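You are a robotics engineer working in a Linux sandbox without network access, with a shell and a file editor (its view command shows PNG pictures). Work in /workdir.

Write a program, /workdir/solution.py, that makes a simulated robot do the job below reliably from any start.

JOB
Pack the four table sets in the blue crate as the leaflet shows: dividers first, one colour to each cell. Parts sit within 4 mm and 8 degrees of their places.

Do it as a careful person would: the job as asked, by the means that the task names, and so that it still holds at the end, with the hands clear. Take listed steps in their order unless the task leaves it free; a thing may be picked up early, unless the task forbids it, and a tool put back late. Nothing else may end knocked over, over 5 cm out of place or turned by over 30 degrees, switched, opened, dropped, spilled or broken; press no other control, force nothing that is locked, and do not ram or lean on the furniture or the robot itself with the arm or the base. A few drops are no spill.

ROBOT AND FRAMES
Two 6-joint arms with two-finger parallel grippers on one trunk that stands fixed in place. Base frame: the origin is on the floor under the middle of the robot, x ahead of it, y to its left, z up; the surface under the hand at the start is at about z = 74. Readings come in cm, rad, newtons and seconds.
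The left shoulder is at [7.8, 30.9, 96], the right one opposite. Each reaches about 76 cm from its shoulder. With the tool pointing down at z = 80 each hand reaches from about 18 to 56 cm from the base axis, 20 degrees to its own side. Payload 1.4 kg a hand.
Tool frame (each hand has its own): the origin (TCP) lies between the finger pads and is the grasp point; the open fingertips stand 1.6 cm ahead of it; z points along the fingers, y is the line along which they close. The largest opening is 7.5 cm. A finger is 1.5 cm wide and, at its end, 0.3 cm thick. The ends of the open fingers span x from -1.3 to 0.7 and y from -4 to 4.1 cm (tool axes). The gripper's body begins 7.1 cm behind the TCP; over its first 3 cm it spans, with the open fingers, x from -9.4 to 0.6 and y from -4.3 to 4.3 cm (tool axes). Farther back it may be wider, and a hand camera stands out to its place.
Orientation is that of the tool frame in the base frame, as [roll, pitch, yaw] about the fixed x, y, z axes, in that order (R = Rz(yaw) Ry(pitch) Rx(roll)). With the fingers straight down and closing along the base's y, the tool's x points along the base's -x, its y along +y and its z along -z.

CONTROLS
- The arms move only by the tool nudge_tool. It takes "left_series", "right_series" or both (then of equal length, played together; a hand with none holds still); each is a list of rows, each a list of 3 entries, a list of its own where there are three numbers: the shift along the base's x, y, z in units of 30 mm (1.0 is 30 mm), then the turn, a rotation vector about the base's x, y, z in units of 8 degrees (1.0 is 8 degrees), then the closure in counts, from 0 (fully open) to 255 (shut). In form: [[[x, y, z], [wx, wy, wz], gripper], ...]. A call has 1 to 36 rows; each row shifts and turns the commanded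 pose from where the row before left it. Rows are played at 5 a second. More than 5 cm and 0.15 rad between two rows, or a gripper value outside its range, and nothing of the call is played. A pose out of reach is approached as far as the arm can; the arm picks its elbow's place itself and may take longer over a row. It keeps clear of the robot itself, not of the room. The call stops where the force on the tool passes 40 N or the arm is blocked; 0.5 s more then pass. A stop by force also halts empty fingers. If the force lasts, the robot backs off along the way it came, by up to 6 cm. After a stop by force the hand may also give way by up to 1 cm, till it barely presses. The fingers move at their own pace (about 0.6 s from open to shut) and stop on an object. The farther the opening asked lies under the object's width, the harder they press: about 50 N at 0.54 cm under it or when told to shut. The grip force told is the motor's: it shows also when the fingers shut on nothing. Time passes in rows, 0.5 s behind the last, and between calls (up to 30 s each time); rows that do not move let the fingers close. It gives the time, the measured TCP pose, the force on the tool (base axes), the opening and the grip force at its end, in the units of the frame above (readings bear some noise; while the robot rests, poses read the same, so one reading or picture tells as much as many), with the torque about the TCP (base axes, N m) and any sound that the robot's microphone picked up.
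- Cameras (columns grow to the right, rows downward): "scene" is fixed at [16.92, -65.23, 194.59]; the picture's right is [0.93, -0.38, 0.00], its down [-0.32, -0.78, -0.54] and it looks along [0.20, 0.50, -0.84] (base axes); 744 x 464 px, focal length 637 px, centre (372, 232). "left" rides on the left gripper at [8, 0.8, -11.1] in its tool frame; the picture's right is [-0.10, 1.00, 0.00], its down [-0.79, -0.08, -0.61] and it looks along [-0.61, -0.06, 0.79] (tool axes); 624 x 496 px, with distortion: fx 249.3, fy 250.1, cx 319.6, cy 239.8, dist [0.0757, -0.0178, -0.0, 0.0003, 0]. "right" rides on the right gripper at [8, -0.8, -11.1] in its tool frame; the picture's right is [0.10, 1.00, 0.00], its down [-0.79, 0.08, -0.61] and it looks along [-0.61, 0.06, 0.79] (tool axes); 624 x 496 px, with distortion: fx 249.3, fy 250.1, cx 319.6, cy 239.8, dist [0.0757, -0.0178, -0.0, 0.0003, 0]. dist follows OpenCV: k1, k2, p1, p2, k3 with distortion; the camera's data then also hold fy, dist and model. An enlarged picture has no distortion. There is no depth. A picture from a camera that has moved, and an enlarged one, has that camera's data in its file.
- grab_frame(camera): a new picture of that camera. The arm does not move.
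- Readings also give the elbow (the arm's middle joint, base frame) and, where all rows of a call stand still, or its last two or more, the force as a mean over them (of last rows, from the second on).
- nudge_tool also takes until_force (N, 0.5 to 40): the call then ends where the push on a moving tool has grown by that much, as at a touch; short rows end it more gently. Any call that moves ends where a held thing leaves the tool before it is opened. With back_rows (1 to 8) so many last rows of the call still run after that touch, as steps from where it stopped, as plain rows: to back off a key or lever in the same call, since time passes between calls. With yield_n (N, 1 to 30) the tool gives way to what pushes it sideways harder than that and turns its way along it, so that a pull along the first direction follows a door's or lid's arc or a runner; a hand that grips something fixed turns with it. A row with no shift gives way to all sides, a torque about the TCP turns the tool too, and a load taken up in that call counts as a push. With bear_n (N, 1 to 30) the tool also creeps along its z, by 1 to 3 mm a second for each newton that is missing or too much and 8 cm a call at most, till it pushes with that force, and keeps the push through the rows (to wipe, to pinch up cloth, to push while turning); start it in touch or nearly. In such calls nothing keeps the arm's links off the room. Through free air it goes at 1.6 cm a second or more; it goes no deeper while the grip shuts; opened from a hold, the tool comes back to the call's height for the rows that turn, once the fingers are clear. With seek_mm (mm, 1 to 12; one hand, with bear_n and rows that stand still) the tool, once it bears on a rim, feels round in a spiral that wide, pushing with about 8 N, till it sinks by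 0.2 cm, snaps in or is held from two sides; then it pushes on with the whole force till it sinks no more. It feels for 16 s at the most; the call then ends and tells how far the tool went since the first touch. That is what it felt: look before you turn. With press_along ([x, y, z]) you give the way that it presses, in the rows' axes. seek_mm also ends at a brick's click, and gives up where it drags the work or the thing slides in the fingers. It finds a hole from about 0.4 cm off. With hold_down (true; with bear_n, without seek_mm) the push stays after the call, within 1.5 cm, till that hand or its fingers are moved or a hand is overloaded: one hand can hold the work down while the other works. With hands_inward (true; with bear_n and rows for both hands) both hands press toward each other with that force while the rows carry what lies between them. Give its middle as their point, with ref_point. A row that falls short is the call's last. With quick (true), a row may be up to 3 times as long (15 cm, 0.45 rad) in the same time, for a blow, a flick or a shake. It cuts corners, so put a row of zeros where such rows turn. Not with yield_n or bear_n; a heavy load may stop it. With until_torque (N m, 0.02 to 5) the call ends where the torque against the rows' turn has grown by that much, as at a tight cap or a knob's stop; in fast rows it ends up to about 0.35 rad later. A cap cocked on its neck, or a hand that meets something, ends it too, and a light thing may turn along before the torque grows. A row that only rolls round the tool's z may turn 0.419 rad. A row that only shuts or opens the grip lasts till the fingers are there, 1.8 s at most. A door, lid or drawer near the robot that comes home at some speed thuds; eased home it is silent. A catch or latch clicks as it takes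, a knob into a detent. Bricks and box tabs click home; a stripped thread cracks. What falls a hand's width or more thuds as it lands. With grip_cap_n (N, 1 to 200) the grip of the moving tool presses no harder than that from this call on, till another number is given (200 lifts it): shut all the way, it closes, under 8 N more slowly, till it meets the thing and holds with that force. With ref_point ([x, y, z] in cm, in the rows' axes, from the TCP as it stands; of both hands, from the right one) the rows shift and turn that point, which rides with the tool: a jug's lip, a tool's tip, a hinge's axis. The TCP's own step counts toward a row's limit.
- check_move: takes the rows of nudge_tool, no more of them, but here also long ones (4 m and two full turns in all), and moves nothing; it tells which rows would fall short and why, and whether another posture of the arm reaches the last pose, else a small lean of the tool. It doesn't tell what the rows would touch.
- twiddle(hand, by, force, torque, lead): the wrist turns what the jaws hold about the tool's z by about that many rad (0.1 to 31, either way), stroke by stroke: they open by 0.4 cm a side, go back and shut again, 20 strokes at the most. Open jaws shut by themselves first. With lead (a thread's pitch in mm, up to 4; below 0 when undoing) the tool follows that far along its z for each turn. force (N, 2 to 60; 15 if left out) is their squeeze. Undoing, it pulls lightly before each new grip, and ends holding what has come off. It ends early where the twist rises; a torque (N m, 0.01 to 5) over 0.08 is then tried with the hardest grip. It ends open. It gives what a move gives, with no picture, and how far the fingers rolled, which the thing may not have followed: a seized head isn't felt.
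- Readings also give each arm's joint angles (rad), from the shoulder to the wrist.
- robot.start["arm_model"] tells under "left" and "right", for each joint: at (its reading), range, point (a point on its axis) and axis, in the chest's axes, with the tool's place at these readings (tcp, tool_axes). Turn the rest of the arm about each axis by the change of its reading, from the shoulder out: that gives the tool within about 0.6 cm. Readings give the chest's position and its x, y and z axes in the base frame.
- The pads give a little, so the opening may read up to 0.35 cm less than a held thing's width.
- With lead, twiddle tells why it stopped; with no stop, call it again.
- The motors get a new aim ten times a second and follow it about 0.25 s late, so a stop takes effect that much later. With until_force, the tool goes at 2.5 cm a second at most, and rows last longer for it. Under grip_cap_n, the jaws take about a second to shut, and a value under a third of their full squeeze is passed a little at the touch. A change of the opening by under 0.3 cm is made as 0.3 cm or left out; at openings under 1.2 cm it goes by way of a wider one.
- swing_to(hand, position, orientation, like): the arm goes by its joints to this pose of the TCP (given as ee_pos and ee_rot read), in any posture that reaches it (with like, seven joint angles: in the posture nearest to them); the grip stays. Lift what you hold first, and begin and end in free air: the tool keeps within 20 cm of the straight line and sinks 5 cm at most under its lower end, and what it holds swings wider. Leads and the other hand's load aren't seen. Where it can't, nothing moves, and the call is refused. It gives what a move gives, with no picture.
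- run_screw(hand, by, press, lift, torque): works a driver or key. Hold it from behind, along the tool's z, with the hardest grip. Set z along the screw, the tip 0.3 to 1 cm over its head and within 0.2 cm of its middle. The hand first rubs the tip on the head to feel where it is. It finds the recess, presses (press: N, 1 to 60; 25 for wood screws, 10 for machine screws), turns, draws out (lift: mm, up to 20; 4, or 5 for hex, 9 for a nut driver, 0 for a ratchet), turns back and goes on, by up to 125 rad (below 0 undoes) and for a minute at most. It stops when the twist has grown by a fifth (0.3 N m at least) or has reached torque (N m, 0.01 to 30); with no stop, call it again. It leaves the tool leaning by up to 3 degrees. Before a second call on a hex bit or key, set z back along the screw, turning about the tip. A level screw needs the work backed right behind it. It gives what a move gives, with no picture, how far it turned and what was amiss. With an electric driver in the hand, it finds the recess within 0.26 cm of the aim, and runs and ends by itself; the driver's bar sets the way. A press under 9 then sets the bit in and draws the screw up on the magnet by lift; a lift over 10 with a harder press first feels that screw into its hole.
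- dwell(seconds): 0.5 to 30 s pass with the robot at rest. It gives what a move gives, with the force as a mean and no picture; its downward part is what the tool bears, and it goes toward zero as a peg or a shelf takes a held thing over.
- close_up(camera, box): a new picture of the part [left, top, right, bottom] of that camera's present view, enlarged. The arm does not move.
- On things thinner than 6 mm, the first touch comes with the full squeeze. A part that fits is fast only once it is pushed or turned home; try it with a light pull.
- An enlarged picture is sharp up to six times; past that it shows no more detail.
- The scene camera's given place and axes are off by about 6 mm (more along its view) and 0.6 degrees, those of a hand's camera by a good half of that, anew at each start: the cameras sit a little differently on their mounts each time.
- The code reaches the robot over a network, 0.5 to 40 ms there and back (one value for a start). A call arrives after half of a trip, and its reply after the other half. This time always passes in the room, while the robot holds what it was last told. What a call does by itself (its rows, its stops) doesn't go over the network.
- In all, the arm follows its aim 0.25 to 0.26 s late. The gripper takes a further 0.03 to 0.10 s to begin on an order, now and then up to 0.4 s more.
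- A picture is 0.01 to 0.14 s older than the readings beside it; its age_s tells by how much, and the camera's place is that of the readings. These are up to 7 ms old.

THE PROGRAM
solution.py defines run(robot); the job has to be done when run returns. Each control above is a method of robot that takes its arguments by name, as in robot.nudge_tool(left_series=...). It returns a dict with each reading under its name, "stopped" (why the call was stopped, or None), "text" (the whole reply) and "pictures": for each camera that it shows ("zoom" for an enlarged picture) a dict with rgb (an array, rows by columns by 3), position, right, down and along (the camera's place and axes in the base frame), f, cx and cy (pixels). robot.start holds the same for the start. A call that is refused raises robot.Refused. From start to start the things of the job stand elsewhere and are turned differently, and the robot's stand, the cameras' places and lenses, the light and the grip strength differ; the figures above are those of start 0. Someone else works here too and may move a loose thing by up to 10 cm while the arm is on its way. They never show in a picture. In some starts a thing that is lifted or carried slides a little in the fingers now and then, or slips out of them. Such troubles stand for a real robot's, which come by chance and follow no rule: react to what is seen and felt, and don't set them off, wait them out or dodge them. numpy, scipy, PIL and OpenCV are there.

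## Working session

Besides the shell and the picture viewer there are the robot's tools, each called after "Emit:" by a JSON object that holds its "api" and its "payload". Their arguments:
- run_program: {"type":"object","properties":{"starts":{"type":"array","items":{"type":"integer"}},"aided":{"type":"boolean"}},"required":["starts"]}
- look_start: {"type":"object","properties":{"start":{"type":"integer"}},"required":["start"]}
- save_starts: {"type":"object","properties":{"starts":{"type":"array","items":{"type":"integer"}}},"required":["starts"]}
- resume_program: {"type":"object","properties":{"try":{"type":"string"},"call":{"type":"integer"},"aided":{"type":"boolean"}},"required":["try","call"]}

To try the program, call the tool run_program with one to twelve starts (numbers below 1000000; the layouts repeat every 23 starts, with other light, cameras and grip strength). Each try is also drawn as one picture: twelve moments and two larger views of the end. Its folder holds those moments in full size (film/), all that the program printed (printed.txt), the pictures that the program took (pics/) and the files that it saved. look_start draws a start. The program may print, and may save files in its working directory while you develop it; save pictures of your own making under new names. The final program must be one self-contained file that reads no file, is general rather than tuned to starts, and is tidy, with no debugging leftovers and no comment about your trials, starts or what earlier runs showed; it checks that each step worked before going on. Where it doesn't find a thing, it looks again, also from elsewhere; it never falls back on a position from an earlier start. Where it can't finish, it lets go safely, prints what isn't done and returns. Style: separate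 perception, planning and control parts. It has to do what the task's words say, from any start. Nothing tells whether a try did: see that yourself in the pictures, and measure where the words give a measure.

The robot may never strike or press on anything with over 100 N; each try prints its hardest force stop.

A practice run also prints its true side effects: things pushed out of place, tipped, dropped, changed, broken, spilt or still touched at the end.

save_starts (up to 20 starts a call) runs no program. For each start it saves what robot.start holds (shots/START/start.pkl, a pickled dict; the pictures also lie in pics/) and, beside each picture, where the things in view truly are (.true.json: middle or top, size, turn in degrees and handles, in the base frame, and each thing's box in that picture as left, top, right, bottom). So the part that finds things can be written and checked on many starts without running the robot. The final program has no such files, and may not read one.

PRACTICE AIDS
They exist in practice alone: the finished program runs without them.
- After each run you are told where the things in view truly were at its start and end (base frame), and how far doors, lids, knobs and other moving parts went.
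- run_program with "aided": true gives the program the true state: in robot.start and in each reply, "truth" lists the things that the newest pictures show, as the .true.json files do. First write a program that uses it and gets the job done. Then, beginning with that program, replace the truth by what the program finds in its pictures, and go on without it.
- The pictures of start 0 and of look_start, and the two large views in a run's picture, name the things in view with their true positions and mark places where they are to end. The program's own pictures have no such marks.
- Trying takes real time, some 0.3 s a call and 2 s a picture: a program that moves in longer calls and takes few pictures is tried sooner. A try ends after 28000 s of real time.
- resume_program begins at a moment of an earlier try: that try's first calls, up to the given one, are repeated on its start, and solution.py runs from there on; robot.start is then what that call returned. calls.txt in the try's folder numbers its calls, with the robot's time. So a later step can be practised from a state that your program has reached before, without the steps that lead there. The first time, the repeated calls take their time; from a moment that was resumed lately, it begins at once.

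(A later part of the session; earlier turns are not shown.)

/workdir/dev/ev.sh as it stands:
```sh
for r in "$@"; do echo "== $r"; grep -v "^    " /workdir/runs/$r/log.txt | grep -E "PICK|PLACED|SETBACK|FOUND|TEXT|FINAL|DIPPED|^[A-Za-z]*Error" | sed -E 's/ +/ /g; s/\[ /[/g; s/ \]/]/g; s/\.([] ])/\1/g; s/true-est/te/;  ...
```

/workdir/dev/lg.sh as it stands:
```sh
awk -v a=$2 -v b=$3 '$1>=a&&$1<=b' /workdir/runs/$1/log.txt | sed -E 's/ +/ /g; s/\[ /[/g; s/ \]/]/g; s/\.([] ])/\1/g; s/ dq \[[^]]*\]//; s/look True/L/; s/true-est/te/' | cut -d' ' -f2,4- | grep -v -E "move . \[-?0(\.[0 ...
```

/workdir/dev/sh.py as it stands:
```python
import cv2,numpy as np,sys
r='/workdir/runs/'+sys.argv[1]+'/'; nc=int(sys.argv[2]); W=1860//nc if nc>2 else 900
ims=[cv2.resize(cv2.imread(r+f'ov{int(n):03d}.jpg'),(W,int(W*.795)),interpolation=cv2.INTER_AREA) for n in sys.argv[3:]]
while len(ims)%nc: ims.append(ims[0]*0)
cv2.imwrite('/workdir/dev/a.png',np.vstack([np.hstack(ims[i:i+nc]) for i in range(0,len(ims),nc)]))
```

Emit:
{"api": "run_program", "payload": {"starts": [277,278,280,283,284,287,290,292,294,298]}}

```text
start 277: the program ran to its end; ended at 1195 s after 720 calls; force stops 0; side effects: sets spoon3 is still touched; picture: runs/036_start277/film.png
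truly, at the start (base frame, cm): blue crate middle [44.5, 27.0, 76.3], turned -90.0 degrees; yellow divider middle [56.5, -4.0, 76.5], turned -90.0 degrees; red divider middle [59.8, -4.0, 76.5], turned -90.0 degrees; white side dish middle [34.7, 64.2, 75.6], turned -90.0 degrees; white soup bowl middle [34.5, 5.5, 76.7], turned -90.0 degrees; white tasting cup middle [57.5, 68.5, 77.2], turned -90.0 degrees; white soup spoon middle [33.0, -16.8, 80.7], turned -90.0 degrees; green side dish middle [34.7, 50.7, 75.6], turned -90.0 degrees; green soup bowl middle [34.5, -6.3, 76.7], turned -90.0 degrees; green tasting cup middle [57.5, 60.7, 77.2], turned -90.0 degrees; green soup spoon middle [38.6, -16.8, 80.7], turned -90.0 degrees; white side dish middle [47.2, 64.2, 75.6], turned -90.0 degrees; white soup bowl middle [46.7, -6.3, 76.7], turned -90.0 degrees; white tasting cup middle [57.5, 45.1, 77.2], turned -90.0 degrees; white soup spoon middle [44.2, -16.8, 80.7], turned -90.0 degrees; green side dish middle [47.2, 50.7, 75.6], turned -90.0 degrees
truly, at the end (base frame, cm): blue crate middle [44.5, 27.0, 76.3], turned -90.0 degrees; yellow divider middle [44.5, 27.0, 76.5], turned -90.0 degrees; red divider middle [44.5, 27.0, 76.5], turned 0.0 degrees; white side dish middle [51.1, 20.7, 75.6], turned -90.0 degrees; white soup bowl middle [38.1, 33.6, 77.2], turned -26.0 degrees; white tasting cup middle [38.0, 33.7, 78.5], turned 174.0 degrees; white soup spoon middle [33.4, -15.1, 80.7], turned -93.0 degrees; green side dish middle [38.0, 20.5, 75.6], turned -74.0 degrees; green soup bowl middle [38.1, 20.7, 77.2], turned -93.0 degrees; green tasting cup middle [51.0, 33.4, 78.5], turned -120.0 degrees; green soup spoon middle [39.0, -15.3, 80.7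], turned -93.0 degrees; white side dish middle [38.0, 33.6, 75.6], turned -92.0 degrees; white soup bowl middle [51.0, 20.7, 77.2], turned -33.0 degrees; white tasting cup middle [51.0, 20.6, 78.5], turned -180.0 degrees; white soup spoon middle [55.8, 15.6, 80.7], turned -137.0 degrees; green side dish middle [51.0, 33.5, 75.6], turned -90.0 degrees
Setback: the held thing left the tool.
Setback: the held thing left the tool.
Setback: the held thing left the tool.
Setback: the held thing left the tool.
Setback: the right hand has met something.
Setback: the right hand has met something.
Setback: the green spoon stands otherwise than it seemed.
Setback: stopped in row 16 (right hand): the arm was blocked (hand on something outside); the commanded pose is now the measured one.
Setback: stopped in row 29 (right hand): the arm was blocked (forearm on something outside); the commanded pose is now the measured one.
Setback: the right hand has met something.
Setback: stopped in row 5 (right hand): the arm was blocked (forearm on something outside); the commanded pose is now the measured one.
Setback: there is no room to set the green spoon down.
Setback: there is no room to set the green spoon down.
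Setback: there is no room to set the green spoon down.
Not packed: green spoon, white spoon, green spoon.
real 2252 s cpu 91

start 278: the program ran to its end; ended at 1754 s after 990 calls; force stops 0; side effects: none; picture: runs/036_start278/film.png
truly, at the start (base frame, cm): blue crate middle [51.2, 6.9, 76.3], turned -90.0 degrees; yellow divider middle [60.9, -25.5, 76.5], turned -91.0 degrees; red divider middle [64.2, -25.5, 76.5], turned -91.0 degrees; white side dish middle [39.7, 44.2, 75.6], turned -90.0 degrees; white soup bowl middle [39.0, -15.8, 76.7], turned -91.0 degrees; white tasting cup middle [62.5, 48.5, 77.2], turned -90.0 degrees; white soup spoon middle [37.3, -38.0, 80.7], turned -91.0 degrees; green side dish middle [39.7, 30.7, 75.6], turned -90.0 degrees; green soup bowl middle [38.9, -27.6, 76.7], turned -91.0 degrees; green tasting cup middle [62.5, 40.7, 77.2], turned -90.0 degrees; green soup spoon middle [42.9, -38.1, 80.7], turned -91.0 degrees; white side dish middle [52.2, 44.2, 75.6], turned -90.0 degrees; white soup bowl middle [51.1, -27.7, 76.7], turned -91.0 degrees; white tasting cup middle [62.5, 25.1, 77.2], turned -90.0 degrees; white soup spoon middle [48.5, -38.1, 80.7], turned -91.0 degrees; green side dish middle [52.1, 28.1, 75.6], turned 179.0 degrees
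truly, at the end (base frame, cm): blue crate middle [51.0, 7.1, 76.3], turned -91.0 degrees; yellow divider middle [51.0, 7.1, 76.5], turned -91.0 degrees; red divider middle [51.0, 7.1, 76.5], turned 179.0 degrees; white side dish middle [57.4, 0.5, 75.6], turned -47.0 degrees; white soup bowl middle [44.7, 13.7, 77.2], turned -124.0 degrees; white tasting cup middle [57.2, 0.7, 78.5], turned -136.0 degrees; white soup spoon middle [62.0, -4.5, 80.7], turned -136.0 degrees; green side dish middle [44.4, 0.8, 75.6], turned -108.0 degrees; green soup bowl middle [44.3, 0.7, 77.2], turned -36.0 degrees; green tasting cup middle [57.3, 13.4, 78.5], turned -78.0 degrees; green soup spoon middle [39.4, -4.0, 80.7], turned 134.0 degrees; white side dish middle [44.6, 13.8, 75.6], turned -121.0 degrees; white soup bowl middle [57.3, 0.6, 77.2], turned 26.0 degrees; white tasting cup middle [44.7, 13.7, 78.5], turned -153.0 degrees; white soup spoon middle [39.9, 18.6, 80.7], turned 42.0 degrees; green side dish middle [57.4, 13.4, 75.6], turned -151.0 degrees
Setback: the held thing left the tool.
Setback: the held thing left the tool.
Setback: the held thing left the tool.
Setback: stopped in row 6 (left hand): the held thing left the tool; the commanded pose is now the measured one.
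Setback: the white cup is not where it was.
Setback: the held thing left the tool.
Setback: stopped in row 9 (right hand): the held thing left the tool; the commanded pose is now the measured one.
Setback: the white spoon has left the fingers.
Setback: the white spoon is not where it was.
Setback: the white spoon stands otherwise than it seemed.
All parts are packed.
real 3208 s cpu 196

start 280: the program ran to its end; ended at 2248 s after 1183 calls; force stops 0; side effects: none; picture: runs/036_start280/film.png
truly, at the start (base frame, cm): blue crate middle [48.9, 22.2, 76.3], turned -90.0 degrees; yellow divider middle [62.0, -9.2, 76.5], turned -89.0 degrees; red divider middle [65.3, -9.1, 76.5], turned -89.0 degrees; white side dish middle [39.7, 59.2, 75.6], turned -90.0 degrees; white soup bowl middle [39.8, -0.2, 76.7], turned -89.0 degrees; white tasting cup middle [62.5, 63.5, 77.2], turned -90.0 degrees; white soup spoon middle [38.8, -22.5, 80.7], turned -89.0 degrees; green side dish middle [39.7, 45.7, 75.6], turned -90.0 degrees; green soup bowl middle [40.1, -12.0, 76.7], turned -89.0 degrees; green tasting cup middle [62.5, 55.7, 77.2], turned -90.0 degrees; green soup spoon middle [44.4, -22.4, 80.7], turned -89.0 degrees; white side dish middle [52.2, 59.2, 75.6], turned -90.0 degrees; white soup bowl middle [52.3, -11.7, 76.7], turned -89.0 degrees; white tasting cup middle [62.5, 40.1, 77.2], turned -90.0 degrees; white soup spoon middle [50.0, -22.2, 80.7], turned -89.0 degrees; green side dish middle [52.2, 45.7, 75.6], turned -90.0 degrees
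truly, at the end (base frame, cm): blue crate middle [48.9, 22.2, 76.3], turned -90.0 degrees; yellow divider middle [48.9, 22.3, 76.5], turned -90.0 degrees; red divider middle [48.9, 22.2, 76.5], turned 0.0 degrees; white side dish middle [55.4, 15.8, 75.6], turned -89.0 degrees; white soup bowl middle [55.3, 15.7, 77.2], turned -26.0 degrees; white tasting cup middle [42.4, 28.7, 78.5], turned 135.0 degrees; white soup spoon middle [37.3, -22.8, 80.7], turned -92.0 degrees; green side dish middle [42.3, 15.8, 75.6], turned -76.0 degrees; green soup bowl middle [55.4, 28.9, 77.2], turned -62.0 degrees; green tasting cup middle [62.4, 54.9, 77.1], turned -164.0 degrees; green soup spoon middle [42.8, -23.0, 80.7], turned -92.0 degrees; white side dish middle [42.3, 28.8, 75.6], turned -73.0 degrees; white soup bowl middle [42.2, 28.8, 77.2], turned -57.0 degrees; white tasting cup middle [55.3, 15.8, 78.5], turned 42.0 degrees; white soup spoon middle [48.4, -23.2, 80.7], turned -92.0 degrees; green side dish middle [55.3, 28.7, 75.6], turned -89.0 degrees
Setback: the held thing left the tool.
Setback: the held thing left the tool.
Setback: the green cup is not where it was.
Setback: the held thing left the tool.
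Setback: the green cup is not where it was.
Setback: the green cup is not where it was.
Setback: the green cup is not where it was.
Setback: the green cup is not where it was.
Setback: no green cup is within reach.
Setback: the green cup is not where it was.
Setback: no green cup is within reach.
Setback: no green cup is within reach.
Setback: no green cup is within reach.
Not packed: green cup, green spoon, white spoon, white spoon, green spoon.
real 3791 s cpu 321

start 283: the program ran to its end; ended at 1473 s after 813 calls; force stops 0; side effects: none; picture: runs/036_start283/film.png
truly, at the start (base frame, cm): blue crate middle [49.5, 27.0, 76.3], turned -90.0 degrees; yellow divider middle [61.6, -3.9, 76.5], turned -91.0 degrees; red divider middle [64.9, -3.9, 76.5], turned -91.0 degrees; white side dish middle [39.7, 64.2, 75.6], turned -90.0 degrees; white soup bowl middle [39.6, 5.8, 76.7], turned -91.0 degrees; white tasting cup middle [62.5, 68.5, 77.2], turned -90.0 degrees; white soup spoon middle [38.0, -16.4, 80.7], turned -91.0 degrees; green side dish middle [39.7, 50.7, 75.6], turned -90.0 degrees; green soup bowl middle [39.5, -6.0, 76.7], turned -91.0 degrees; green tasting cup middle [62.5, 60.7, 77.2], turned -90.0 degrees; green soup spoon middle [43.6, -16.5, 80.7], turned -91.0 degrees; white side dish middle [52.2, 64.2, 75.6], turned -90.0 degrees; white soup bowl middle [51.7, -6.1, 76.7], turned -91.0 degrees; white tasting cup middle [62.5, 45.1, 77.2], turned -90.0 degrees; white soup spoon middle [49.2, -16.5, 80.7], turned -91.0 degrees; green side dish middle [52.2, 50.7, 75.6], turned -90.0 degrees
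truly, at the end (base frame, cm): blue crate middle [49.5, 27.0, 76.3], turned -90.0 degrees; yellow divider middle [49.5, 27.0, 76.5], turned -90.0 degrees; red divider middle [49.5, 27.0, 76.5], turned 0.0 degrees; white side dish middle [56.0, 20.6, 75.6], turned -91.0 degrees; white soup bowl middle [56.0, 20.4, 77.2], turned -13.0 degrees; white tasting cup middle [59.6, 67.0, 77.1], turned -146.0 degrees; white soup spoon middle [37.0, -16.6, 80.7], turned -93.0 degrees; green side dish middle [43.1, 20.5, 75.6], turned -86.0 degrees; green soup bowl middle [56.1, 33.3, 77.2], turned -66.0 degrees; green tasting cup middle [51.7, 67.7, 77.2], turned -141.0 degrees; green soup spoon middle [42.6, -16.9, 80.7], turned -93.0 degrees; white side dish middle [43.1, 33.7, 75.6], turned -91.0 degrees; white soup bowl middle [43.1, 33.7, 77.2], turned -48.0 degrees; white tasting cup middle [43.0, 33.5, 78.5], turned -180.0 degrees; white soup spoon middle [48.2, -17.1, 80.7], turned -93.0 degrees; green side dish middle [56.0, 33.5, 75.6], turned -89.0 degrees
Setback: the held thing left the tool.
Setback: the held thing left the tool.
Setback: the held thing left the tool.
Setback: the green cup is not where it was.
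Setback: the green cup is not where it was.
Setback: the green cup is not where it was.
Setback: the green cup is not where it was.
Setback: the green cup is not where it was.
Setback: the green cup is not where it was.
Setback: the green cup is not where it was.
Setback: the green cup is not where it was.
Not packed: green cup, white cup, green spoon, white spoon, white spoon, green spoon.
real 2575 s cpu 145

start 284: the program ran to its end; ended at 1312 s after 749 calls; force stops 0; side effects: none; picture: runs/036_start284/film.png
truly, at the start (base frame, cm): blue crate middle [40.9, 12.0, 76.3], turned -89.0 degrees; yellow divider middle [55.9, -20.6, 76.5], turned -93.0 degrees; red divider middle [59.2, -20.8, 76.5], turned -93.0 degrees; white side dish middle [34.7, 49.2, 75.6], turned -90.0 degrees; white soup bowl middle [34.4, -10.0, 76.7], turned -93.0 degrees; white tasting cup middle [57.5, 53.5, 77.2], turned -90.0 degrees; white soup spoon middle [31.8, -32.2, 80.7], turned -93.0 degrees; green side dish middle [34.7, 35.7, 75.6], turned -90.0 degrees; green soup bowl middle [33.8, -21.8, 76.7], turned -93.0 degrees; green tasting cup middle [57.5, 45.7, 77.2], turned -90.0 degrees; green soup spoon middle [37.4, -32.5, 80.7], turned -93.0 degrees; white side dish middle [47.2, 49.2, 75.6], turned -90.0 degrees; white soup bowl middle [46.0, -22.4, 76.7], turned -93.0 degrees; white tasting cup middle [57.5, 30.1, 77.2], turned -90.0 degrees; white soup spoon middle [43.0, -32.8, 80.7], turned -93.0 degrees; green side dish middle [47.2, 35.7, 75.6], turned -90.0 degrees
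truly, at the end (base frame, cm): blue crate middle [40.9, 12.0, 76.3], turned -89.0 degrees; yellow divider middle [40.9, 12.0, 76.5], turned -89.0 degrees; red divider middle [40.9, 12.0, 76.5], turned -179.0 degrees; white side dish middle [47.5, 5.7, 75.6], turned -77.0 degrees; white soup bowl middle [34.3, 18.4, 77.2], turned -67.0 degrees; white tasting cup middle [34.3, 18.6, 78.5], turned 58.0 degrees; white soup spoon middle [39.2, -30.6, 75.8], turned 77.0 degrees; green side dish middle [34.5, 5.3, 75.6], turned -134.0 degrees; green soup bowl middle [47.2, 18.5, 77.2], turned 16.0 degrees; green tasting cup middle [47.1, 18.6, 78.5], turned -88.0 degrees; green soup spoon middle [29.8, 0.5, 80.7], turned 137.0 degrees; white side dish middle [34.3, 18.3, 75.6], turned -166.0 degrees; white soup bowl middle [47.4, 5.7, 77.2], turned -5.0 degrees; white tasting cup middle [47.4, 5.7, 78.5], turned -103.0 degrees; white soup spoon middle [52.5, 0.8, 80.7], turned -134.0 degrees; green side dish middle [47.5, 18.6, 75.6], turned -77.0 degrees
Setback: the held thing left the tool.
Setback: the held thing left the tool.
Setback: the held thing left the tool.
Setback: the held thing left the tool.
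Setback: no white spoon is within reach.
Setback: no white spoon is within reach.
Setback: no white spoon is within reach.
Setback: no white spoon is within reach.
Setback: no white spoon is within reach.
Setback: no white spoon is within reach.
Setback: no white spoon is within reach.
Not packed: white spoon.
real 2412 s cpu 148

start 287: the program ran to its end; ended at 1428 s after 801 calls; force stops 2, the hardest at 40 N; side effects: none; picture: runs/036_start287/film.png
truly, at the start (base frame, cm): blue crate middle [49.5, 27.0, 76.3], turned -90.0 degrees; yellow divider middle [61.2, -4.4, 76.5], turned -90.0 degrees; red divider middle [64.5, -4.4, 76.5], turned -90.0 degrees; white side dish middle [39.7, 64.2, 75.6], turned -90.0 degrees; white soup bowl middle [39.2, 5.3, 76.7], turned -90.0 degrees; white tasting cup middle [62.5, 68.5, 77.2], turned -90.0 degrees; white soup spoon middle [37.6, -17.0, 80.7], turned -90.0 degrees; green side dish middle [39.7, 50.7, 75.6], turned -90.0 degrees; green soup bowl middle [39.1, -6.5, 76.7], turned -90.0 degrees; green tasting cup middle [62.5, 60.7, 77.2], turned -90.0 degrees; green soup spoon middle [43.2, -17.0, 80.7], turned -90.0 degrees; white side dish middle [52.2, 64.2, 75.6], turned -90.0 degrees; white soup bowl middle [51.3, -6.6, 76.7], turned -90.0 degrees; white tasting cup middle [62.5, 45.1, 77.2], turned -90.0 degrees; white soup spoon middle [48.8, -17.1, 80.7], turned -90.0 degrees; green side dish middle [52.2, 50.7, 75.6], turned -90.0 degrees
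truly, at the end (base frame, cm): blue crate middle [49.6, 27.1, 76.3], turned -90.0 degrees; yellow divider middle [49.6, 27.1, 76.5], turned -90.0 degrees; red divider middle [49.6, 27.1, 76.5], turned 0.0 degrees; white side dish middle [56.0, 20.7, 75.6], turned -108.0 degrees; white soup bowl middle [43.1, 33.6, 77.2], turned -126.0 degrees; white tasting cup middle [42.9, 23.0, 77.9], turned 56.0 degrees; white soup spoon middle [37.3, -16.7, 80.7], turned -86.0 degrees; green side dish middle [55.9, 33.5, 75.6], turned -135.0 degrees; green soup bowl middle [43.8, 9.0, 76.7], turned 152.0 degrees; green tasting cup middle [43.4, 8.8, 78.0], turned 70.0 degrees; green soup spoon middle [42.9, -16.3, 80.7], turned -86.0 degrees; white side dish middle [43.1, 33.5, 75.6], turned -90.0 degrees; white soup bowl middle [56.1, 20.7, 77.2], turned -48.0 degrees; white tasting cup middle [62.5, 45.1, 77.2], turned -90.0 degrees; white soup spoon middle [48.5, -15.9, 80.7], turned -86.0 degrees; green side dish middle [43.0, 21.0, 75.6], turned -87.0 degrees
Setback: stopped in row 16 (left hand): the force on the tool passed its limit at 40 N (the readings are from after the stop); the commanded pose is now the measured one.
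Setback: the green dish is not where it was.
Setback: the held thing left the tool.
Setback: the held thing left the tool.
Setback: the left hand has met something.
Setback: the left hand has met something.
Setback: the left hand has met something.
Setback: the left hand has met something.
Setback: the left hand has met something.
Setback: the left hand has met something.
Setback: the green cup is not where it was.
Setback: the green bowl is not where it was.
Setback: the left hand has met something.
Setback: the left hand has met something.
Setback: the left hand has met something.
Setback: the left hand has met something.
Setback: the left hand has met something.
Setback: the left hand has met something.
Not packed: green bowl, green cup, white cup, white cup, green cup, green spoon, white spoon, white spoon, green spoon.
real 2851 s cpu 143

start 290: the program ran to its end; ended at 1147 s after 669 calls; force stops 0; side effects: none; picture: runs/036_start290/film.png
truly, at the start (base frame, cm): blue crate middle [49.5, 12.0, 76.3], turned -90.0 degrees; yellow divider middle [61.5, -19.0, 76.5], turned -90.0 degrees; red divider middle [64.8, -19.0, 76.5], turned -90.0 degrees; white side dish middle [39.7, 49.2, 75.6], turned -90.0 degrees; white soup bowl middle [39.5, -9.5, 76.7], turned -90.0 degrees; white tasting cup middle [62.5, 53.5, 77.2], turned -90.0 degrees; white soup spoon middle [38.0, -31.8, 80.7], turned -90.0 degrees; green side dish middle [39.7, 35.7, 75.6], turned -90.0 degrees; green soup bowl middle [39.5, -21.3, 76.7], turned -90.0 degrees; green tasting cup middle [62.5, 45.7, 77.2], turned -90.0 degrees; green soup spoon middle [43.6, -31.8, 80.7], turned -90.0 degrees; white side dish middle [52.2, 49.2, 75.6], turned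 -90.0 degrees; white soup bowl middle [51.7, -21.3, 76.7], turned -90.0 degrees; white tasting cup middle [62.5, 30.1, 77.2], turned -90.0 degrees; white soup spoon middle [49.2, -31.8, 80.7], turned -90.0 degrees; green side dish middle [52.2, 35.7, 75.6], turned -90.0 degrees
truly, at the end (base frame, cm): blue crate middle [49.5, 12.0, 76.3], turned -90.0 degrees; yellow divider middle [49.5, 12.0, 76.5], turned -90.0 degrees; red divider middle [49.5, 12.0, 76.5], turned 180.0 degrees; white side dish middle [55.9, 5.4, 75.6], turned -78.0 degrees; white soup bowl middle [43.1, 18.4, 77.2], turned -93.0 degrees; white tasting cup middle [52.1, 22.3, 79.5], turned -46.0 degrees; white soup spoon middle [37.3, -31.9, 80.7], turned -92.0 degrees; green side dish middle [43.1, 5.5, 75.6], turned -106.0 degrees; green tasting cup middle [56.3, 17.4, 78.4], turned -62.0 degrees; green soup spoon middle [42.9, -32.1, 80.7], turned -92.0 degrees; white side dish middle [43.0, 18.4, 75.6], turned 91.0 degrees; white soup bowl middle [55.9, 5.5, 77.2], turned 14.0 degrees; white tasting cup middle [62.5, 30.1, 77.2], turned -90.0 degrees; white soup spoon middle [48.5, -32.2, 80.7], turned -92.0 degrees; green side dish middle [56.0, 18.1, 75.6], turned -79.0 degrees; green soup bowl middle [43.0, 5.5, 77.2], turned -76.0 degrees
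Setback: the green bowl is not where it was.
Setback: the held thing left the tool.
Setback: the left hand has met something.
Setback: the left hand has met something.
Setback: the green cup is not where it was.
Setback: the green bowl is not where it was.
Setback: the green dish is not where it was.
Setback: no green dish is within reach.
Setback: the green cup is in the way.
Setback: the green cup is in the way.
Setback: the green cup is in the way.
Setback: the green cup is in the way.
Setback: the green cup is in the way.
Setback: the green cup is in the way.
Setback: the green cup is in the way.
Setback: the green cup is in the way.
Setback: the green cup is in the way.
Setback: the green cup is in the way.
Setback: the green cup is in the way.
Setback: the green cup is in the way.
Setback: the green cup is in the way.
Setback: the green cup is in the way.
on.py", line 2738, in <lambda>
    orig = getattr(cls, name); setattr(cls, name, lambda *a, **k: f(orig, *a, **k))
                                                                  ~^^^^^^^^^^^^^^^
  File "solution.py", line 2803, in _
    if _S['sb'] > _MAXSB: raise RuntimeError('too many setbacks')
                          ^^^^^^^^^^^^^^^^^^^^^^^^^^^^^^^^^^^^^^^
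RuntimeError: too many setbacks

real 2193 s cpu 125

start 292: the program ran to its end; ended at 1527 s after 892 calls; force stops 0; side effects: none; picture: runs/036_start292/film.png
truly, at the start (base frame, cm): blue crate middle [54.4, 26.9, 76.3], turned -90.0 degrees; yellow divider middle [60.3, -5.0, 76.5], turned -90.0 degrees; red divider middle [63.6, -5.0, 76.5], turned -90.0 degrees; white side dish middle [39.7, 64.2, 75.6], turned -90.0 degrees; white soup bowl middle [38.4, 4.7, 76.7], turned -90.0 degrees; white tasting cup middle [62.5, 68.5, 77.2], turned -90.0 degrees; white soup spoon middle [36.7, -17.6, 80.7], turned -90.0 degrees; green side dish middle [39.7, 50.7, 75.6], turned -90.0 degrees; green soup bowl middle [38.3, -7.1, 76.7], turned -90.0 degrees; green tasting cup middle [62.5, 60.7, 77.2], turned -90.0 degrees; green soup spoon middle [42.3, -17.7, 80.7], turned -90.0 degrees; white side dish middle [52.2, 64.2, 75.6], turned -90.0 degrees; white soup bowl middle [50.5, -7.2, 76.7], turned -90.0 degrees; white tasting cup middle [62.5, 45.1, 77.2], turned -90.0 degrees; white soup spoon middle [47.9, -17.7, 80.7], turned -90.0 degrees; green side dish middle [52.2, 50.7, 75.6], turned -90.0 degrees
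truly, at the end (base frame, cm): blue crate middle [54.4, 26.9, 76.3], turned -90.0 degrees; yellow divider middle [54.4, 26.9, 76.5], turned -90.0 degrees; red divider middle [54.3, 26.9, 76.5], turned 0.0 degrees; white side dish middle [60.8, 20.5, 75.6], turned -89.0 degrees; white soup bowl middle [60.7, 20.7, 77.2], turned -37.0 degrees; white tasting cup middle [47.8, 33.3, 78.5], turned -164.0 degrees; white soup spoon middle [43.0, 38.1, 80.7], turned 46.0 degrees; green side dish middle [48.0, 20.5, 75.6], turned -90.0 degrees; green soup bowl middle [60.6, 33.4, 77.2], turned 28.0 degrees; green tasting cup middle [47.8, 20.7, 78.5], turned -180.0 degrees; green soup spoon middle [65.6, 38.2, 80.7], turned -43.0 degrees; white side dish middle [47.8, 33.6, 75.6], turned -120.0 degrees; white soup bowl middle [47.7, 33.5, 77.2], turned -14.0 degrees; white tasting cup middle [60.8, 20.5, 78.5], turned -149.0 degrees; white soup spoon middle [65.8, 15.5, 80.7], turned -135.0 degrees; green side dish middle [60.7, 33.5, 75.6], turned -89.0 degrees
Setback: the held thing left the tool.
Setback: the held thing left the tool.
Setback: the held thing left the tool.
Setback: the held thing left the tool.
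All parts are packed.
real 2881 s cpu 114

start 294: the program ran to its end; ended at 1202 s after 732 calls; force stops 0; side effects: none; picture: runs/036_start294/film.png
truly, at the start (base frame, cm): blue crate middle [39.5, 12.0, 76.3], turned -90.0 degrees; yellow divider middle [52.2, -18.8, 76.5], turned -88.0 degrees; red divider middle [55.5, -18.7, 76.5], turned -88.0 degrees; white side dish middle [29.7, 49.2, 75.6], turned -90.0 degrees; white soup bowl middle [29.9, -10.1, 76.7], turned -88.0 degrees; white tasting cup middle [52.5, 53.5, 77.2], turned -90.0 degrees; white soup spoon middle [29.2, -32.4, 80.7], turned -88.0 degrees; green side dish middle [29.7, 35.7, 75.6], turned -90.0 degrees; green soup bowl middle [30.3, -21.9, 76.7], turned -88.0 degrees; green tasting cup middle [52.5, 45.7, 77.2], turned -90.0 degrees; green soup spoon middle [34.8, -32.2, 80.7], turned -88.0 degrees; white side dish middle [42.2, 49.2, 75.6], turned -90.0 degrees; white soup bowl middle [42.5, -21.4, 76.7], turned -88.0 degrees; white tasting cup middle [52.5, 30.1, 77.2], turned -90.0 degrees; white soup spoon middle [40.4, -32.0, 80.7], turned -88.0 degrees; green side dish middle [42.2, 35.7, 75.6], turned -90.0 degrees
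truly, at the end (base frame, cm): blue crate middle [39.5, 12.0, 76.3], turned -90.0 degrees; yellow divider middle [39.5, 12.0, 76.5], turned -90.0 degrees; red divider middle [39.5, 12.0, 76.5], turned -180.0 degrees; white side dish middle [46.0, 5.6, 75.6], turned 180.0 degrees; white soup bowl middle [46.0, 5.5, 77.2], turned -30.0 degrees; white tasting cup middle [32.9, 18.6, 78.5], turned -135.0 degrees; white soup spoon middle [28.2, 23.3, 80.7], turned 44.0 degrees; green side dish middle [33.1, 5.5, 75.6], turned -136.0 degrees; green soup bowl middle [32.9, 5.5, 77.2], turned 28.0 degrees; green tasting cup middle [46.0, 18.4, 78.5], turned -45.0 degrees; green soup spoon middle [50.8, 23.3, 80.7], turned -43.0 degrees; white side dish middle [33.0, 18.5, 75.6], turned -167.0 degrees; white soup bowl middle [32.9, 18.5, 77.2], turned 43.0 degrees; white tasting cup middle [46.0, 5.4, 78.5], turned -121.0 degrees; white soup spoon middle [50.8, 0.6, 80.7], turned -136.0 degrees; green side dish middle [46.0, 18.3, 75.6], turned -60.0 degrees
Setback: the held thing left the tool.
Setback: the held thing left the tool.
Setback: the held thing left the tool.
Setback: the held thing left the tool.
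Setback: the white spoon stands otherwise than it seemed.
All parts are packed.
real 2315 s cpu 95

start 298: the program ran to its end; ended at 1329 s after 761 calls; force stops 0; side effects: none; picture: runs/036_start298/film.png
truly, at the start (base frame, cm): blue crate middle [44.5, 22.0, 76.3], turned -90.0 degrees; yellow divider middle [56.5, -9.0, 76.5], turned -90.0 degrees; red divider middle [59.8, -9.0, 76.5], turned -90.0 degrees; white side dish middle [34.7, 59.2, 75.6], turned -90.0 degrees; white soup bowl middle [34.5, 0.5, 76.7], turned -90.0 degrees; white tasting cup middle [57.5, 63.5, 77.2], turned -90.0 degrees; white soup spoon middle [33.0, -21.8, 80.7], turned -90.0 degrees; green side dish middle [34.7, 45.7, 75.6], turned -90.0 degrees; green soup bowl middle [34.5, -11.3, 76.7], turned -90.0 degrees; green tasting cup middle [57.5, 55.7, 77.2], turned -90.0 degrees; green soup spoon middle [38.6, -21.8, 80.7], turned -90.0 degrees; white side dish middle [47.2, 59.2, 75.6], turned -90.0 degrees; white soup bowl middle [46.7, -11.3, 76.7], turned -90.0 degrees; white tasting cup middle [57.5, 40.1, 77.2], turned -90.0 degrees; white soup spoon middle [44.2, -21.8, 80.7], turned -90.0 degrees; green side dish middle [47.2, 45.7, 75.6], turned -90.0 degrees
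truly, at the end (base frame, cm): blue crate middle [44.7, 22.0, 76.3], turned -90.0 degrees; yellow divider middle [44.7, 22.0, 76.5], turned -90.0 degrees; red divider middle [44.7, 22.1, 76.5], turned 0.0 degrees; white side dish middle [38.1, 28.7, 75.6], turned -91.0 degrees; white soup bowl middle [38.1, 28.6, 77.2], turned -4.0 degrees; white tasting cup middle [38.2, 28.4, 78.5], turned -98.0 degrees; white soup spoon middle [33.1, -21.8, 80.7], turned -90.0 degrees; green side dish middle [38.2, 15.6, 75.6], turned -76.0 degrees; green soup bowl middle [38.1, 15.7, 77.2], turned -4.0 degrees; green tasting cup middle [57.5, 55.7, 77.2], turned -90.0 degrees; green soup spoon middle [38.7, -21.8, 80.7], turned -90.0 degrees; white side dish middle [51.1, 15.3, 75.6], turned -135.0 degrees; white soup bowl middle [49.6, 3.0, 76.7], turned 8.0 degrees; white tasting cup middle [47.1, 59.0, 77.2], turned 148.0 degrees; white soup spoon middle [44.3, -21.8, 80.7], turned -90.0 degrees; green side dish middle [50.9, 28.5, 75.6], turned -76.0 degrees
Setback: stopped in row 13 (left hand): the held thing left the tool; the commanded pose is now the measured one.
Setback: the held thing left the tool.
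Setback: the held thing left the tool.
Setback: the white cup is not where it was.
Setback: the white cup is not where it was.
Setback: the held thing left the tool.
Setback: the left hand has met something.
Setback: the left hand has met something.
Setback: the left hand has met something.
Setback: the left hand has met something.
Setback: the left hand has met something.
Setback: the left hand has met something.
Setback: the left hand has met something.
Not packed: white bowl, green cup, white cup, green cup, green spoon, white spoon, white spoon, green spoon.
real 2593 s cpu 98
```

```bash
cd /workdir; sh dev/ev.sh 036_start287 036_start298 | sed -E 's/ off[^|]*\|/ |/; s/ stag.*//' | cut -c1-150 | grep -v "misfit0.[0-4]"
```

```text
== 036_start287
44 FOUND 19 {}
92 PICK rdiv16 l c8.0 | 107 TEXT stopped in row 16 (left hand): the force on the tool passed its limit at 40 N (the readings are from after the stop);
107 SETBACK stopped in row 16 (left hand): the force on the tool passed its limit at 40 N (the readings are from after the stop); the commanded pose i
110 TEXT stopped in row 9 (left hand): the force on the tool passed its limit at 40 N (the readings are from after the stop); the commanded pose is no
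110 SETBACK stopped in row 9 (left hand): the force on the tool passed its limit at 40 N (the readings are from after the stop); the commanded pose is
233 PICK gdis0 l c0.0 | 239 SETBACK the green dish is not where it was
251 FOUND 19 {}
297 PICK wbow6 l c0.0 | 309 TEXT DROPPING wbow6 -0.54
312 SETBACK the held thing left the tool
325 FOUND 19 {}
415 PICK wcup12 l c1.4 | 425 TEXT DROPPING wcup12 0.32
428 SETBACK the held thing left the tool
441 FOUND 19 {}
442 PICK gcup7 l c2.3 | 459 SETBACK the left hand has met something
470 SETBACK the left hand has met something
492 SETBACK the left hand has met something
503 SETBACK the left hand has met something
515 SETBACK the left hand has met something
547 PICK gcup7 l c0.0 | 565 SETBACK the left hand has met something
609 PLACED gcup7 [7.8 -5.2 -1] tilt8.6 misfit3.10
610 PICK gcup7 l c0.0 | 644 SETBACK the green cup is not where it was
649 PICK gbow10 l c0.2 | 655 SETBACK the green bowl is not where it was
667 FOUND 17 {('bowl', 'green'): 1, ('cup', 'green'): 1}
674 FOUND 18 {('cup', 'green'): 1}
681 FOUND 18 {('cup', 'green'): 1}
688 FOUND 18 {('cup', 'green'): 1}
695 FOUND 18 {('cup', 'green'): 1}
702 FOUND 18 {('cup', 'green'): 1}
709 FOUND 18 {('cup', 'green'): 1}
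716 FOUND 18 {('cup', 'green'): 1}
717 PICK gbow21 l c0.0 | 734 SETBACK the left hand has met something
745 SETBACK the left hand has met something
756 SETBACK the left hand has met something
767 SETBACK the left hand has met something
778 SETBACK the left hand has met something
790 SETBACK the left hand has met something
801 FINAL ydiv:0.18/1 rdiv:0.15/2 gdis:0.37/1 wdis:0.18/1 wdis:0.34/1 gdis:0.85/2 gbow:0.21/1 wbow:0.21/2 wbow:0.06/1 gbow:30.38/8 gcup:51.14/0 wcup:6
== 036_start298
45 FOUND 18 {('spoon', 'green'): 1}
52 FOUND 19 {}
190 PICK wdis3 l c0.5 | 201 TEXT stopped in row 13 (left hand): the held thing left the tool; the commanded pose is now the measured one ['stopped in 
201 SETBACK stopped in row 13 (left hand): the held thing left the tool; the commanded pose is now the measured one
214 FOUND 19 {}
238 PICK wdis0 l c0.3 | 261 PLACED wdis0 [-1.3 2.3 -0.1] tilt0.0 misfit0.66
389 PICK gbow5 l c0.0 | 399 TEXT DROPPING gbow5 -0.45
402 SETBACK the held thing left the tool
415 FOUND 19 {}
438 PICK wcup11 l c0.7 | 447 TEXT DROPPING wcup11 0.42
450 SETBACK the held thing left the tool
463 FOUND 19 {}
464 PICK wcup20 l c2.6 | 470 SETBACK the white cup is not where it was
482 FOUND 19 {}
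483 PICK wcup21 l c5.6 | 489 SETBACK the white cup is not where it was
501 FOUND 19 {}
530 PICK gcup12 l c0.7 | 539 TEXT DROPPING gcup12 0.45
542 SETBACK the held thing left the tool
555 FOUND 19 {}
556 PICK wcup10 l c0.9 | 607 PLACED wcup10 [-3.3 -3.6 0.6] tilt0.3 misfit1.22
633 PICK wbow2 l c0.0 | 650 SETBACK the left hand has met something
662 SETBACK the left hand has met something
673 SETBACK the left hand has met something
684 SETBACK the left hand has met something
695 SETBACK the left hand has met something
719 PLACED wbow2 [4.2 -2.4 -0.1] tilt0.2 misfit1.20
720 PICK wbow2 l c0.0 | 737 SETBACK the left hand has met something
750 SETBACK the left hand has met something
761 FINAL ydiv:0.11/1 rdiv:0.16/1 gdis:0.51/1 wdis:0.40/2 wdis:0.64/1 gdis:0.13/1 gbow:0.15/1 wbow:31.96/8 wbow:0.32/1 gbow:0.41/2 gcup:43.51/0 wcup:4
```

```bash
cd /workdir && sh dev/lg.sh 036_start287 96 122 170 | grep -v "TEXT"; echo; sh dev/ev.sh 036_start287 | grep -E "gdis|gbow" | sed -E 's/ off[^|]*\|/ |/'; sh dev/lg.sh 036_start287 451 470 150;
```

```text
96 move l [0.49 -0.38 -4.28] miss [-0.9 1.7 -1.1] F [-16 5 1] 2.52
98 L l:0/0,56/82 s:30/30,62/65 | d [-0.1 0 0.1 -0.1 0.1 -0.1] 
99 move l [0.5 -0.05 0.22] miss [2.9 -0.3 1.4] F [-4 2 2] 2.52
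102 move l [0.32 -0.12 0.18] miss [-1.8 1.5 -0.1] F [-12 4 1] 2.52
103 move l [0.25 -0.24 0.21] miss [0.2 -0.9 1.1] F [-6 2 1] 2.52
104 move l [-0.07 0.03 -0.28] miss [1 0.3 -0.4] F [-5 2 3] 2.52
105 grip 0 -> 0.29 50.0
106 move l [-1 -0.04 -0.11] miss [8.3 -1.1 2] F [-14 4 0] 0.25
107 SETBACK stopped in row 16 (left hand): the force on the tool passed its limit at 40 N (the readings are from after the stop); the commanded pose is now the measured o
110 SETBACK stopped in row 9 (left hand): the force on the tool passed its limit at 40 N (the readings are from after the stop); the commanded pose is now the measured on
113 move l [-0.98 0.42 6.18] miss [-1.6 -0.1 11.1] F [2 -1 -1] 0.22
114 PUT rdiv16 [0 0 0.4] cost 2.4 elbow 2.49
115 move l [-15.25 20.85 -4.34] miss [0.2 -0.3 -0.6] F [6 -1 -1] 0.22
117 L l:122/127,27/41 r:137/137,135/135 | d [-3.2 0.1 0.2 -0 1.2 0.1] [12.6 -0.48 1.92 -12.79 -0.36 2.41]
118 move l [-0.1 0.35 -1.28] miss [-2.8 0.6 -2] F [2 0 3] 0.22
121 L s:121/121,130/131 l:133/141,27/41 r:130/131,132/132 | d [0.3 0.1 0.1 -0 -0 0] [12.54 0.3 1.85 -12.82 0.15 0.39]
122 move l [0.56 -0.18 0.39] miss [-0.3 0.1 -0.3] F [1 0 2] 0.22

205 PICK gdis1 l c0.1 | 233 PLACED gdis1 [-1.2 -0.5 -0.1] tilt0.1 misfit0.31 stag [0 0] 
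233 PICK gdis0 l c0.0 | 239 SETBACK the green dish is not where it was
252 PICK gdis18 l c0.1 | 273 PLACED gdis18 [-0.5 -0.9 -0.1] tilt0.0 misfit0.25 stag [0 0] 
274 PICK gbow9 l c0.0 | 297 PLACED gbow9 [-0.6 0.8 0] tilt0.4 misfit0.24 stag [-1 -0.3] 
356 PICK gbow10 l c0.0 | 386 PLACED gbow10 [-0.3 -0.4 -0.1] tilt0.1 misfit0.13 stag [-0.3 -0.7] 
649 PICK gbow10 l c0.2 | 655 SETBACK the green bowl is not where it was
717 PICK gbow21 l c0.0 | 734 SETBACK the left hand has met something
801 FINAL ydiv:0.18/1 rdiv:0.15/2 gdis:0.37/1 wdis:0.18/1 wdis:0.34/1 gdis:0.85/2 gbow:0.21/1 wbow:0.21/2 wbow:0.06/1 gbow:30.38/8 gcup:51.14/0 wcup:63.47/0 wcup:56.54/1 gcup:94.31/7 gspo:99.00/0 wspo:85.14/0 wspo:99.00/0 gspo:81.
451 grip 0 -> 6.01 49.9
452 move l [0.01 -0.11 6.53] miss [0 -3.1 -2.7] F [6 4 -3] 6.01
452 PUT gcup7 [-6.47 -6.47 1.7] cost 2.1 elbow 2.12
453 move l [-18.84 -42.89 0.44] miss [-2.4 0.3 -4.6] F [6 -4 -2] 6.01
454 L l:79/109,113/148 | d [4.2 0.4 2.4 2.1 -0.3 1.3] 
455 move l [-0.34 -0.09 -5.46] miss [4 7.4 13.3] F [-2 0 9] 6.01
458 L s:115/115,0/0 l:90/99,91/127 r:107/117,57/68 | d [-0.9 -0.4 -0.3 -0 0.9 -0.8] 
459 move l [0.42 -1.18 -0.15] miss [-3.1 9.4 2.2] F [0 -1 5] 6.01
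459 SETBACK the left hand has met something
462 move l [0.06 -0.01 6.53] miss [-1.8 0.4 -1.9] F [0 0 -5] 6.01
463 PUT gcup7 [-6.47 -6.47 1.7] cost 2.1 elbow 2.50
464 move l [-0.55 0.35 -1.51] miss [-4.3 0.8 -6.4] F [5 -3 -2] 6.01
465 L l:64/87,93/144 | d [0.5 -0.2 -0.1 -0.2 -0.1 -0.7] 
466 move l [0.45 0.12 -4.9] miss [16.6 -0.9 23.7] F [-3 0 11] 6.01
469 L s:118/118,26/29 l:38/69,90/131 r:136/146,55/69 | d [-0.3 -0.3 0.1 -0.3 -0.3 -0.9] 
470 move l [-0.88 -0.55 -0.75] miss [9.6 3.8 8.6] F [1 0 2] 6.01
470 SETBACK the left hand has met something
```

```bash
cd /workdir && sh dev/ev.sh 036_start298 | grep -E "wdis|wbow" | sed -E 's/ off[^|]*\|/ |/'; sh dev/lg.sh 036_start298 564 652 140 | grep -v "^[0-9]* L l:[0-9/,]* | d" | head -60
```

```text
190 PICK wdis3 l c0.5 | 201 TEXT stopped in row 13 (left hand): the held thing left the tool; the commanded pose is now the measured one ['stopped in row 13 (left hand): the held thing left the tool; the commanded pose is now the measured one']
215 PICK wdis18 l c3.8 | 238 PLACED wdis18 [0.6 0.1 0] tilt0.1 misfit0.15 stag [0 0] 
238 PICK wdis0 l c0.3 | 261 PLACED wdis0 [-1.3 2.3 -0.1] tilt0.0 misfit0.66 stag [0 0] 
312 PICK wbow2 l c0.0 | 334 PLACED wbow2 [1 -1.5 0.1] tilt0.1 misfit0.45 stag [0.4 -0.1] 
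362 PICK wbow6 l c0.0 | 388 PLACED wbow6 [-1 1.6 -0] tilt0.1 misfit0.49 stag [-1.4 2.4] 
633 PICK wbow2 l c0.0 | 650 SETBACK the left hand has met something
719 PLACED wbow2 [4.2 -2.4 -0.1] tilt0.2 misfit1.20 stag [0 0] 
720 PICK wbow2 l c0.0 | 737 SETBACK the left hand has met something
761 FINAL ydiv:0.11/1 rdiv:0.16/1 gdis:0.51/1 wdis:0.40/2 wdis:0.64/1 gdis:0.13/1 gbow:0.15/1 wbow:31.96/8 wbow:0.32/1 gbow:0.41/2 gcup:43.51/0 wcup:45.76/1 wcup:0.09/4 gcup:86.21/1 gspo:99.00/0 wspo:87.20/0 wspo:99.00/0 gspo:82.8
564 grip 0 -> 6.04 51.0
565 move l [0.04 -0 6.47] miss [-3.7 -0.2 -3.9] F [0 0 -5] 6.04
565 PUT wcup10 [6.47 -6.47 1.7] cost 0.7 elbow 1.62
566 move l [-6.18 -23.74 1.92] miss [-5.1 1.6 -7] F [-1 1 2] 6.04
568 move l [0.55 -0.07 -5.1] miss [4.7 1.3 24.3] F [-1 1 14] 6.04
571 L s:89/96,39/46 l:30/52,100/138 r:62/69,75/79 | d [-0.4 -0.7 -0 -0.5 0.4 0.4] 
572 move l [0.44 -0.13 0.11] miss [-3.9 0.6 -0.6] F [3 1 4] 6.04
573 move l [0.38 -0.1 0.09] miss [-3.9 0.3 -0.6] F [0 1 3] 6.04
574 move l [0.4 0.02 0.05] miss [-3.9 0 -0.7] F [1 0 3] 6.04
575 move l [0.4 0.07 0.04] miss [-4 -0.3 -0.5] F [1 0 4] 6.04
576 move l [0.39 0.01 0.06] miss [-3.7 0.3 -0.7] F [1 0 4] 6.04
577 move l [0.37 -0.06 0.08] miss [-3.9 -0.3 -0.6] F [-3 1 3] 6.04
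578 move l [0.39 0.09 0.03] miss [-3.8 -0.4 -0.4] F [1 0 4] 6.04
579 move l [0.38 0 0.06] miss [-3.8 0.5 -0.6] F [1 1 4] 6.04
580 move l [-1.02 0.19 -3.33] miss [9.3 -3.1 31.6] F [-13 2 14] 6.04
581 move l [-0.98 0.18 -3.16] miss [9.8 -2.3 31.3] F [-13 2 16] 6.04
582 move l [0.16 -0.03 0.59] miss [-0.5 0.1 -1.2] F [11 -1 -2] 6.04
583 move l [0.45 0.13 0.02] miss [-3 0.4 -0.9] F [4 0 0] 6.04
584 move l [0.3 -0.07 0.07] miss [-3.2 -0.3 -0.7] F [5 -1 1] 6.04
585 move l [0.32 0.1 0.01] miss [-3 -0.2 -0.5] F [5 0 1] 6.04
589 move l [0.3 0.03 0.03] miss [-2.8 0.2 -0.5] F [2 -1 0] 6.04
591 move l [-1.05 0.2 -3.47] miss [7.4 -1.7 29.9] F [-11 2 13] 6.04
592 move l [-0.94 0.18 -3.02] miss [9.5 -2.6 30.6] F [-13 1 16] 6.04
593 move l [0.16 -0.03 0.59] miss [-1 0.2 -3.8] F [4 -1 -3] 6.04
594 move l [0.54 0.03 0.06] miss [-5 0.7 -1] F [3 0 -1] 6.04
595 move l [0.51 -0.09 0.1] miss [-5 1 -1] F [5 0 1] 6.04
596 move l [0.5 -0.1 0.1] miss [-5.1 0.3 -1.1] F [5 0 1] 6.04
597 move l [0.5 0.01 0.06] miss [-4.8 0.1 -0.7] F [-1 0 0] 6.04
598 move l [0.48 0.01 0.06] miss [-4.5 0.8 -0.3] F [0 0 0] 6.04
599 move l [0.46 -0.14 0.11] miss [-5.3 -0 -0.9] F [6 1 1] 6.04
600 move l [0.51 0.03 0.05] miss [-4.8 0.2 -0.6] F [1 0 0] 6.04
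601 move l [0.5 0.04 0.05] miss [-4.9 -0.6 -0.6] F [2 0 0] 6.04
602 move l [-0.98 0.18 -3.18] miss [9.5 -1 30.6] F [-12 3 14] 6.04
603 move l [-0.96 0.18 -3.1] miss [9.6 -2.2 31.1] F [-12 3 16] 6.04
604 grip 6.8 -> 6.82 0.0
605 move l [0.35 0.1 4.68] miss [2.9 -0.9 5.7] F [-1 -1 -4] 6.82
607 L l:39/59,61/72 r:71/87,65/72 | d [0.8 -5 0.5 -0.1 -0.2 -0] 
607 PLACED wcup10 [-3.3 -3.6 0.6] tilt 0.3 misfit 1.22 stag [-8 -7.1] 
608 move r [-29.81 -51.12 1.3] miss [1.4 -1 -1.1] F [3 -4 3] 7.5
608 PICK wcup10 left cost 0.9 [50.88 15.1 75.75] off -0.5 tilt 24 lean -0 elbow 1.27
610 move l [-1.27 -0.66 -3.69] miss [0.7 -0.2 0.2] F [-10 6 -1] 7.5
612 move l [-0.15 -0.26 -3.6] miss [-0.7 -0.3 -0.1] F [1 1 4] 7.5
615 move l [-0.14 0.06 -0.47] miss [0.1 -0.2 0.1] F [0 0 2] 7.5
616 grip 0 -> 5.67 50.8
617 move l [0.05 0.02 6.5] miss [-0.5 -0.1 -0.2] F [0 0 -4] 5.67
617 PUT wcup10 [47.4 59.21 74.33] cost 0.0 elbow 1.28
618 move l [-3.71 42.76 -1.46] miss [-2.9 -0.2 -3.2] F [-1 -2 2] 5.67
620 move r [22.85 78.87 -0.81] miss [0.4 1.1 -1.5] F [-8 -11 -2] 7.5
622 move l [0.17 0.24 -5.09] miss [-0.6 -0.5 -1.8] F [0 1 2] 5.67
625 L s:0/0,0/0 l:24/25,97/143 r:38/39,81/87 | d [0.4 -0.2 0 -0.1 -0.2 -0.7] 
628 move l [-0.18 -0.13 -0.65] miss [0.6 0.3 0.2] F [0 -1 3] 5.67
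629 grip 6.8 -> 6.76 0.1
630 move l [-0.03 -0.02 4.69] miss [0.9 0.9 2.4] F [0 -1 -4] 6.76
632 L l:27/28,71/72 r:38/38,72/72 | d [-0.1 -0.4 0.2 -0.3 0.3 0] 
632 PLACED wcup10 [-0.1 -0.4 0.3] tilt 0.3 misfit 0.09 stag [0 0] 
633 move r [-13.52 -30.26 -1.11] miss [0 0.5 -0.1] F [4 3 2] 7.5
633 PICK wbow2 left cost 0.0 [50.45 14.75 74.97] off -0.7 tilt 15 lean -14 elbow 1.38
635 move l [1.63 -38.39 -1.48] miss [0.4 0.7 -1.1] F [-2 1 2] 1.86
637 move l [-0.03 -1.04 -3.54] miss [-0.2 0.1 0.8] F [1 1 2] 1.86
640 move l [-0.16 0.02 -0.42] miss [0.4 -0.3 1.3] F [-1 0 2] 1.86
```

```bash
cd /workdir && grep -E "FOUND" runs/036_start287/log.txt | sed -n 4p | cut -c1-200;  grep -E "FOUND" runs/036_start298/log.txt | tail -1 | cut -c1-200; grep -E "PICK (gcup7|wcup12)" runs/036_start287/log.txt | head -2; ls runs/036_start287/ov4[3-5]* | xargs -n1 basename | tr '\n' ' '; python3 dev/sh.py 036_start287 3 440 441 445 454 456 458
```

```text
 441  733.0 FOUND 19 wcup20 [61.1 65.9 74.4]  MISSING {}
 555  969.6 FOUND 19 gcup23 [55.7 45.2 74.4]  MISSING {}
 415  681.8 PICK wcup12 left cost 1.4 [62.74 68.46 74.39] off 0.1 tilt 55 lean -0 elbow 1.00
 442  743.2 PICK gcup7 left cost 2.3 [62.63 60.6  74.41] off -0.3 tilt 44 lean -0 elbow 1.04
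ov432.jpg ov436.jpg ov438.jpg ov440.jpg ov441.jpg ov445.jpg ov447.jpg ov454.jpg ov456.jpg ov457.jpg ov458.jpg 
```

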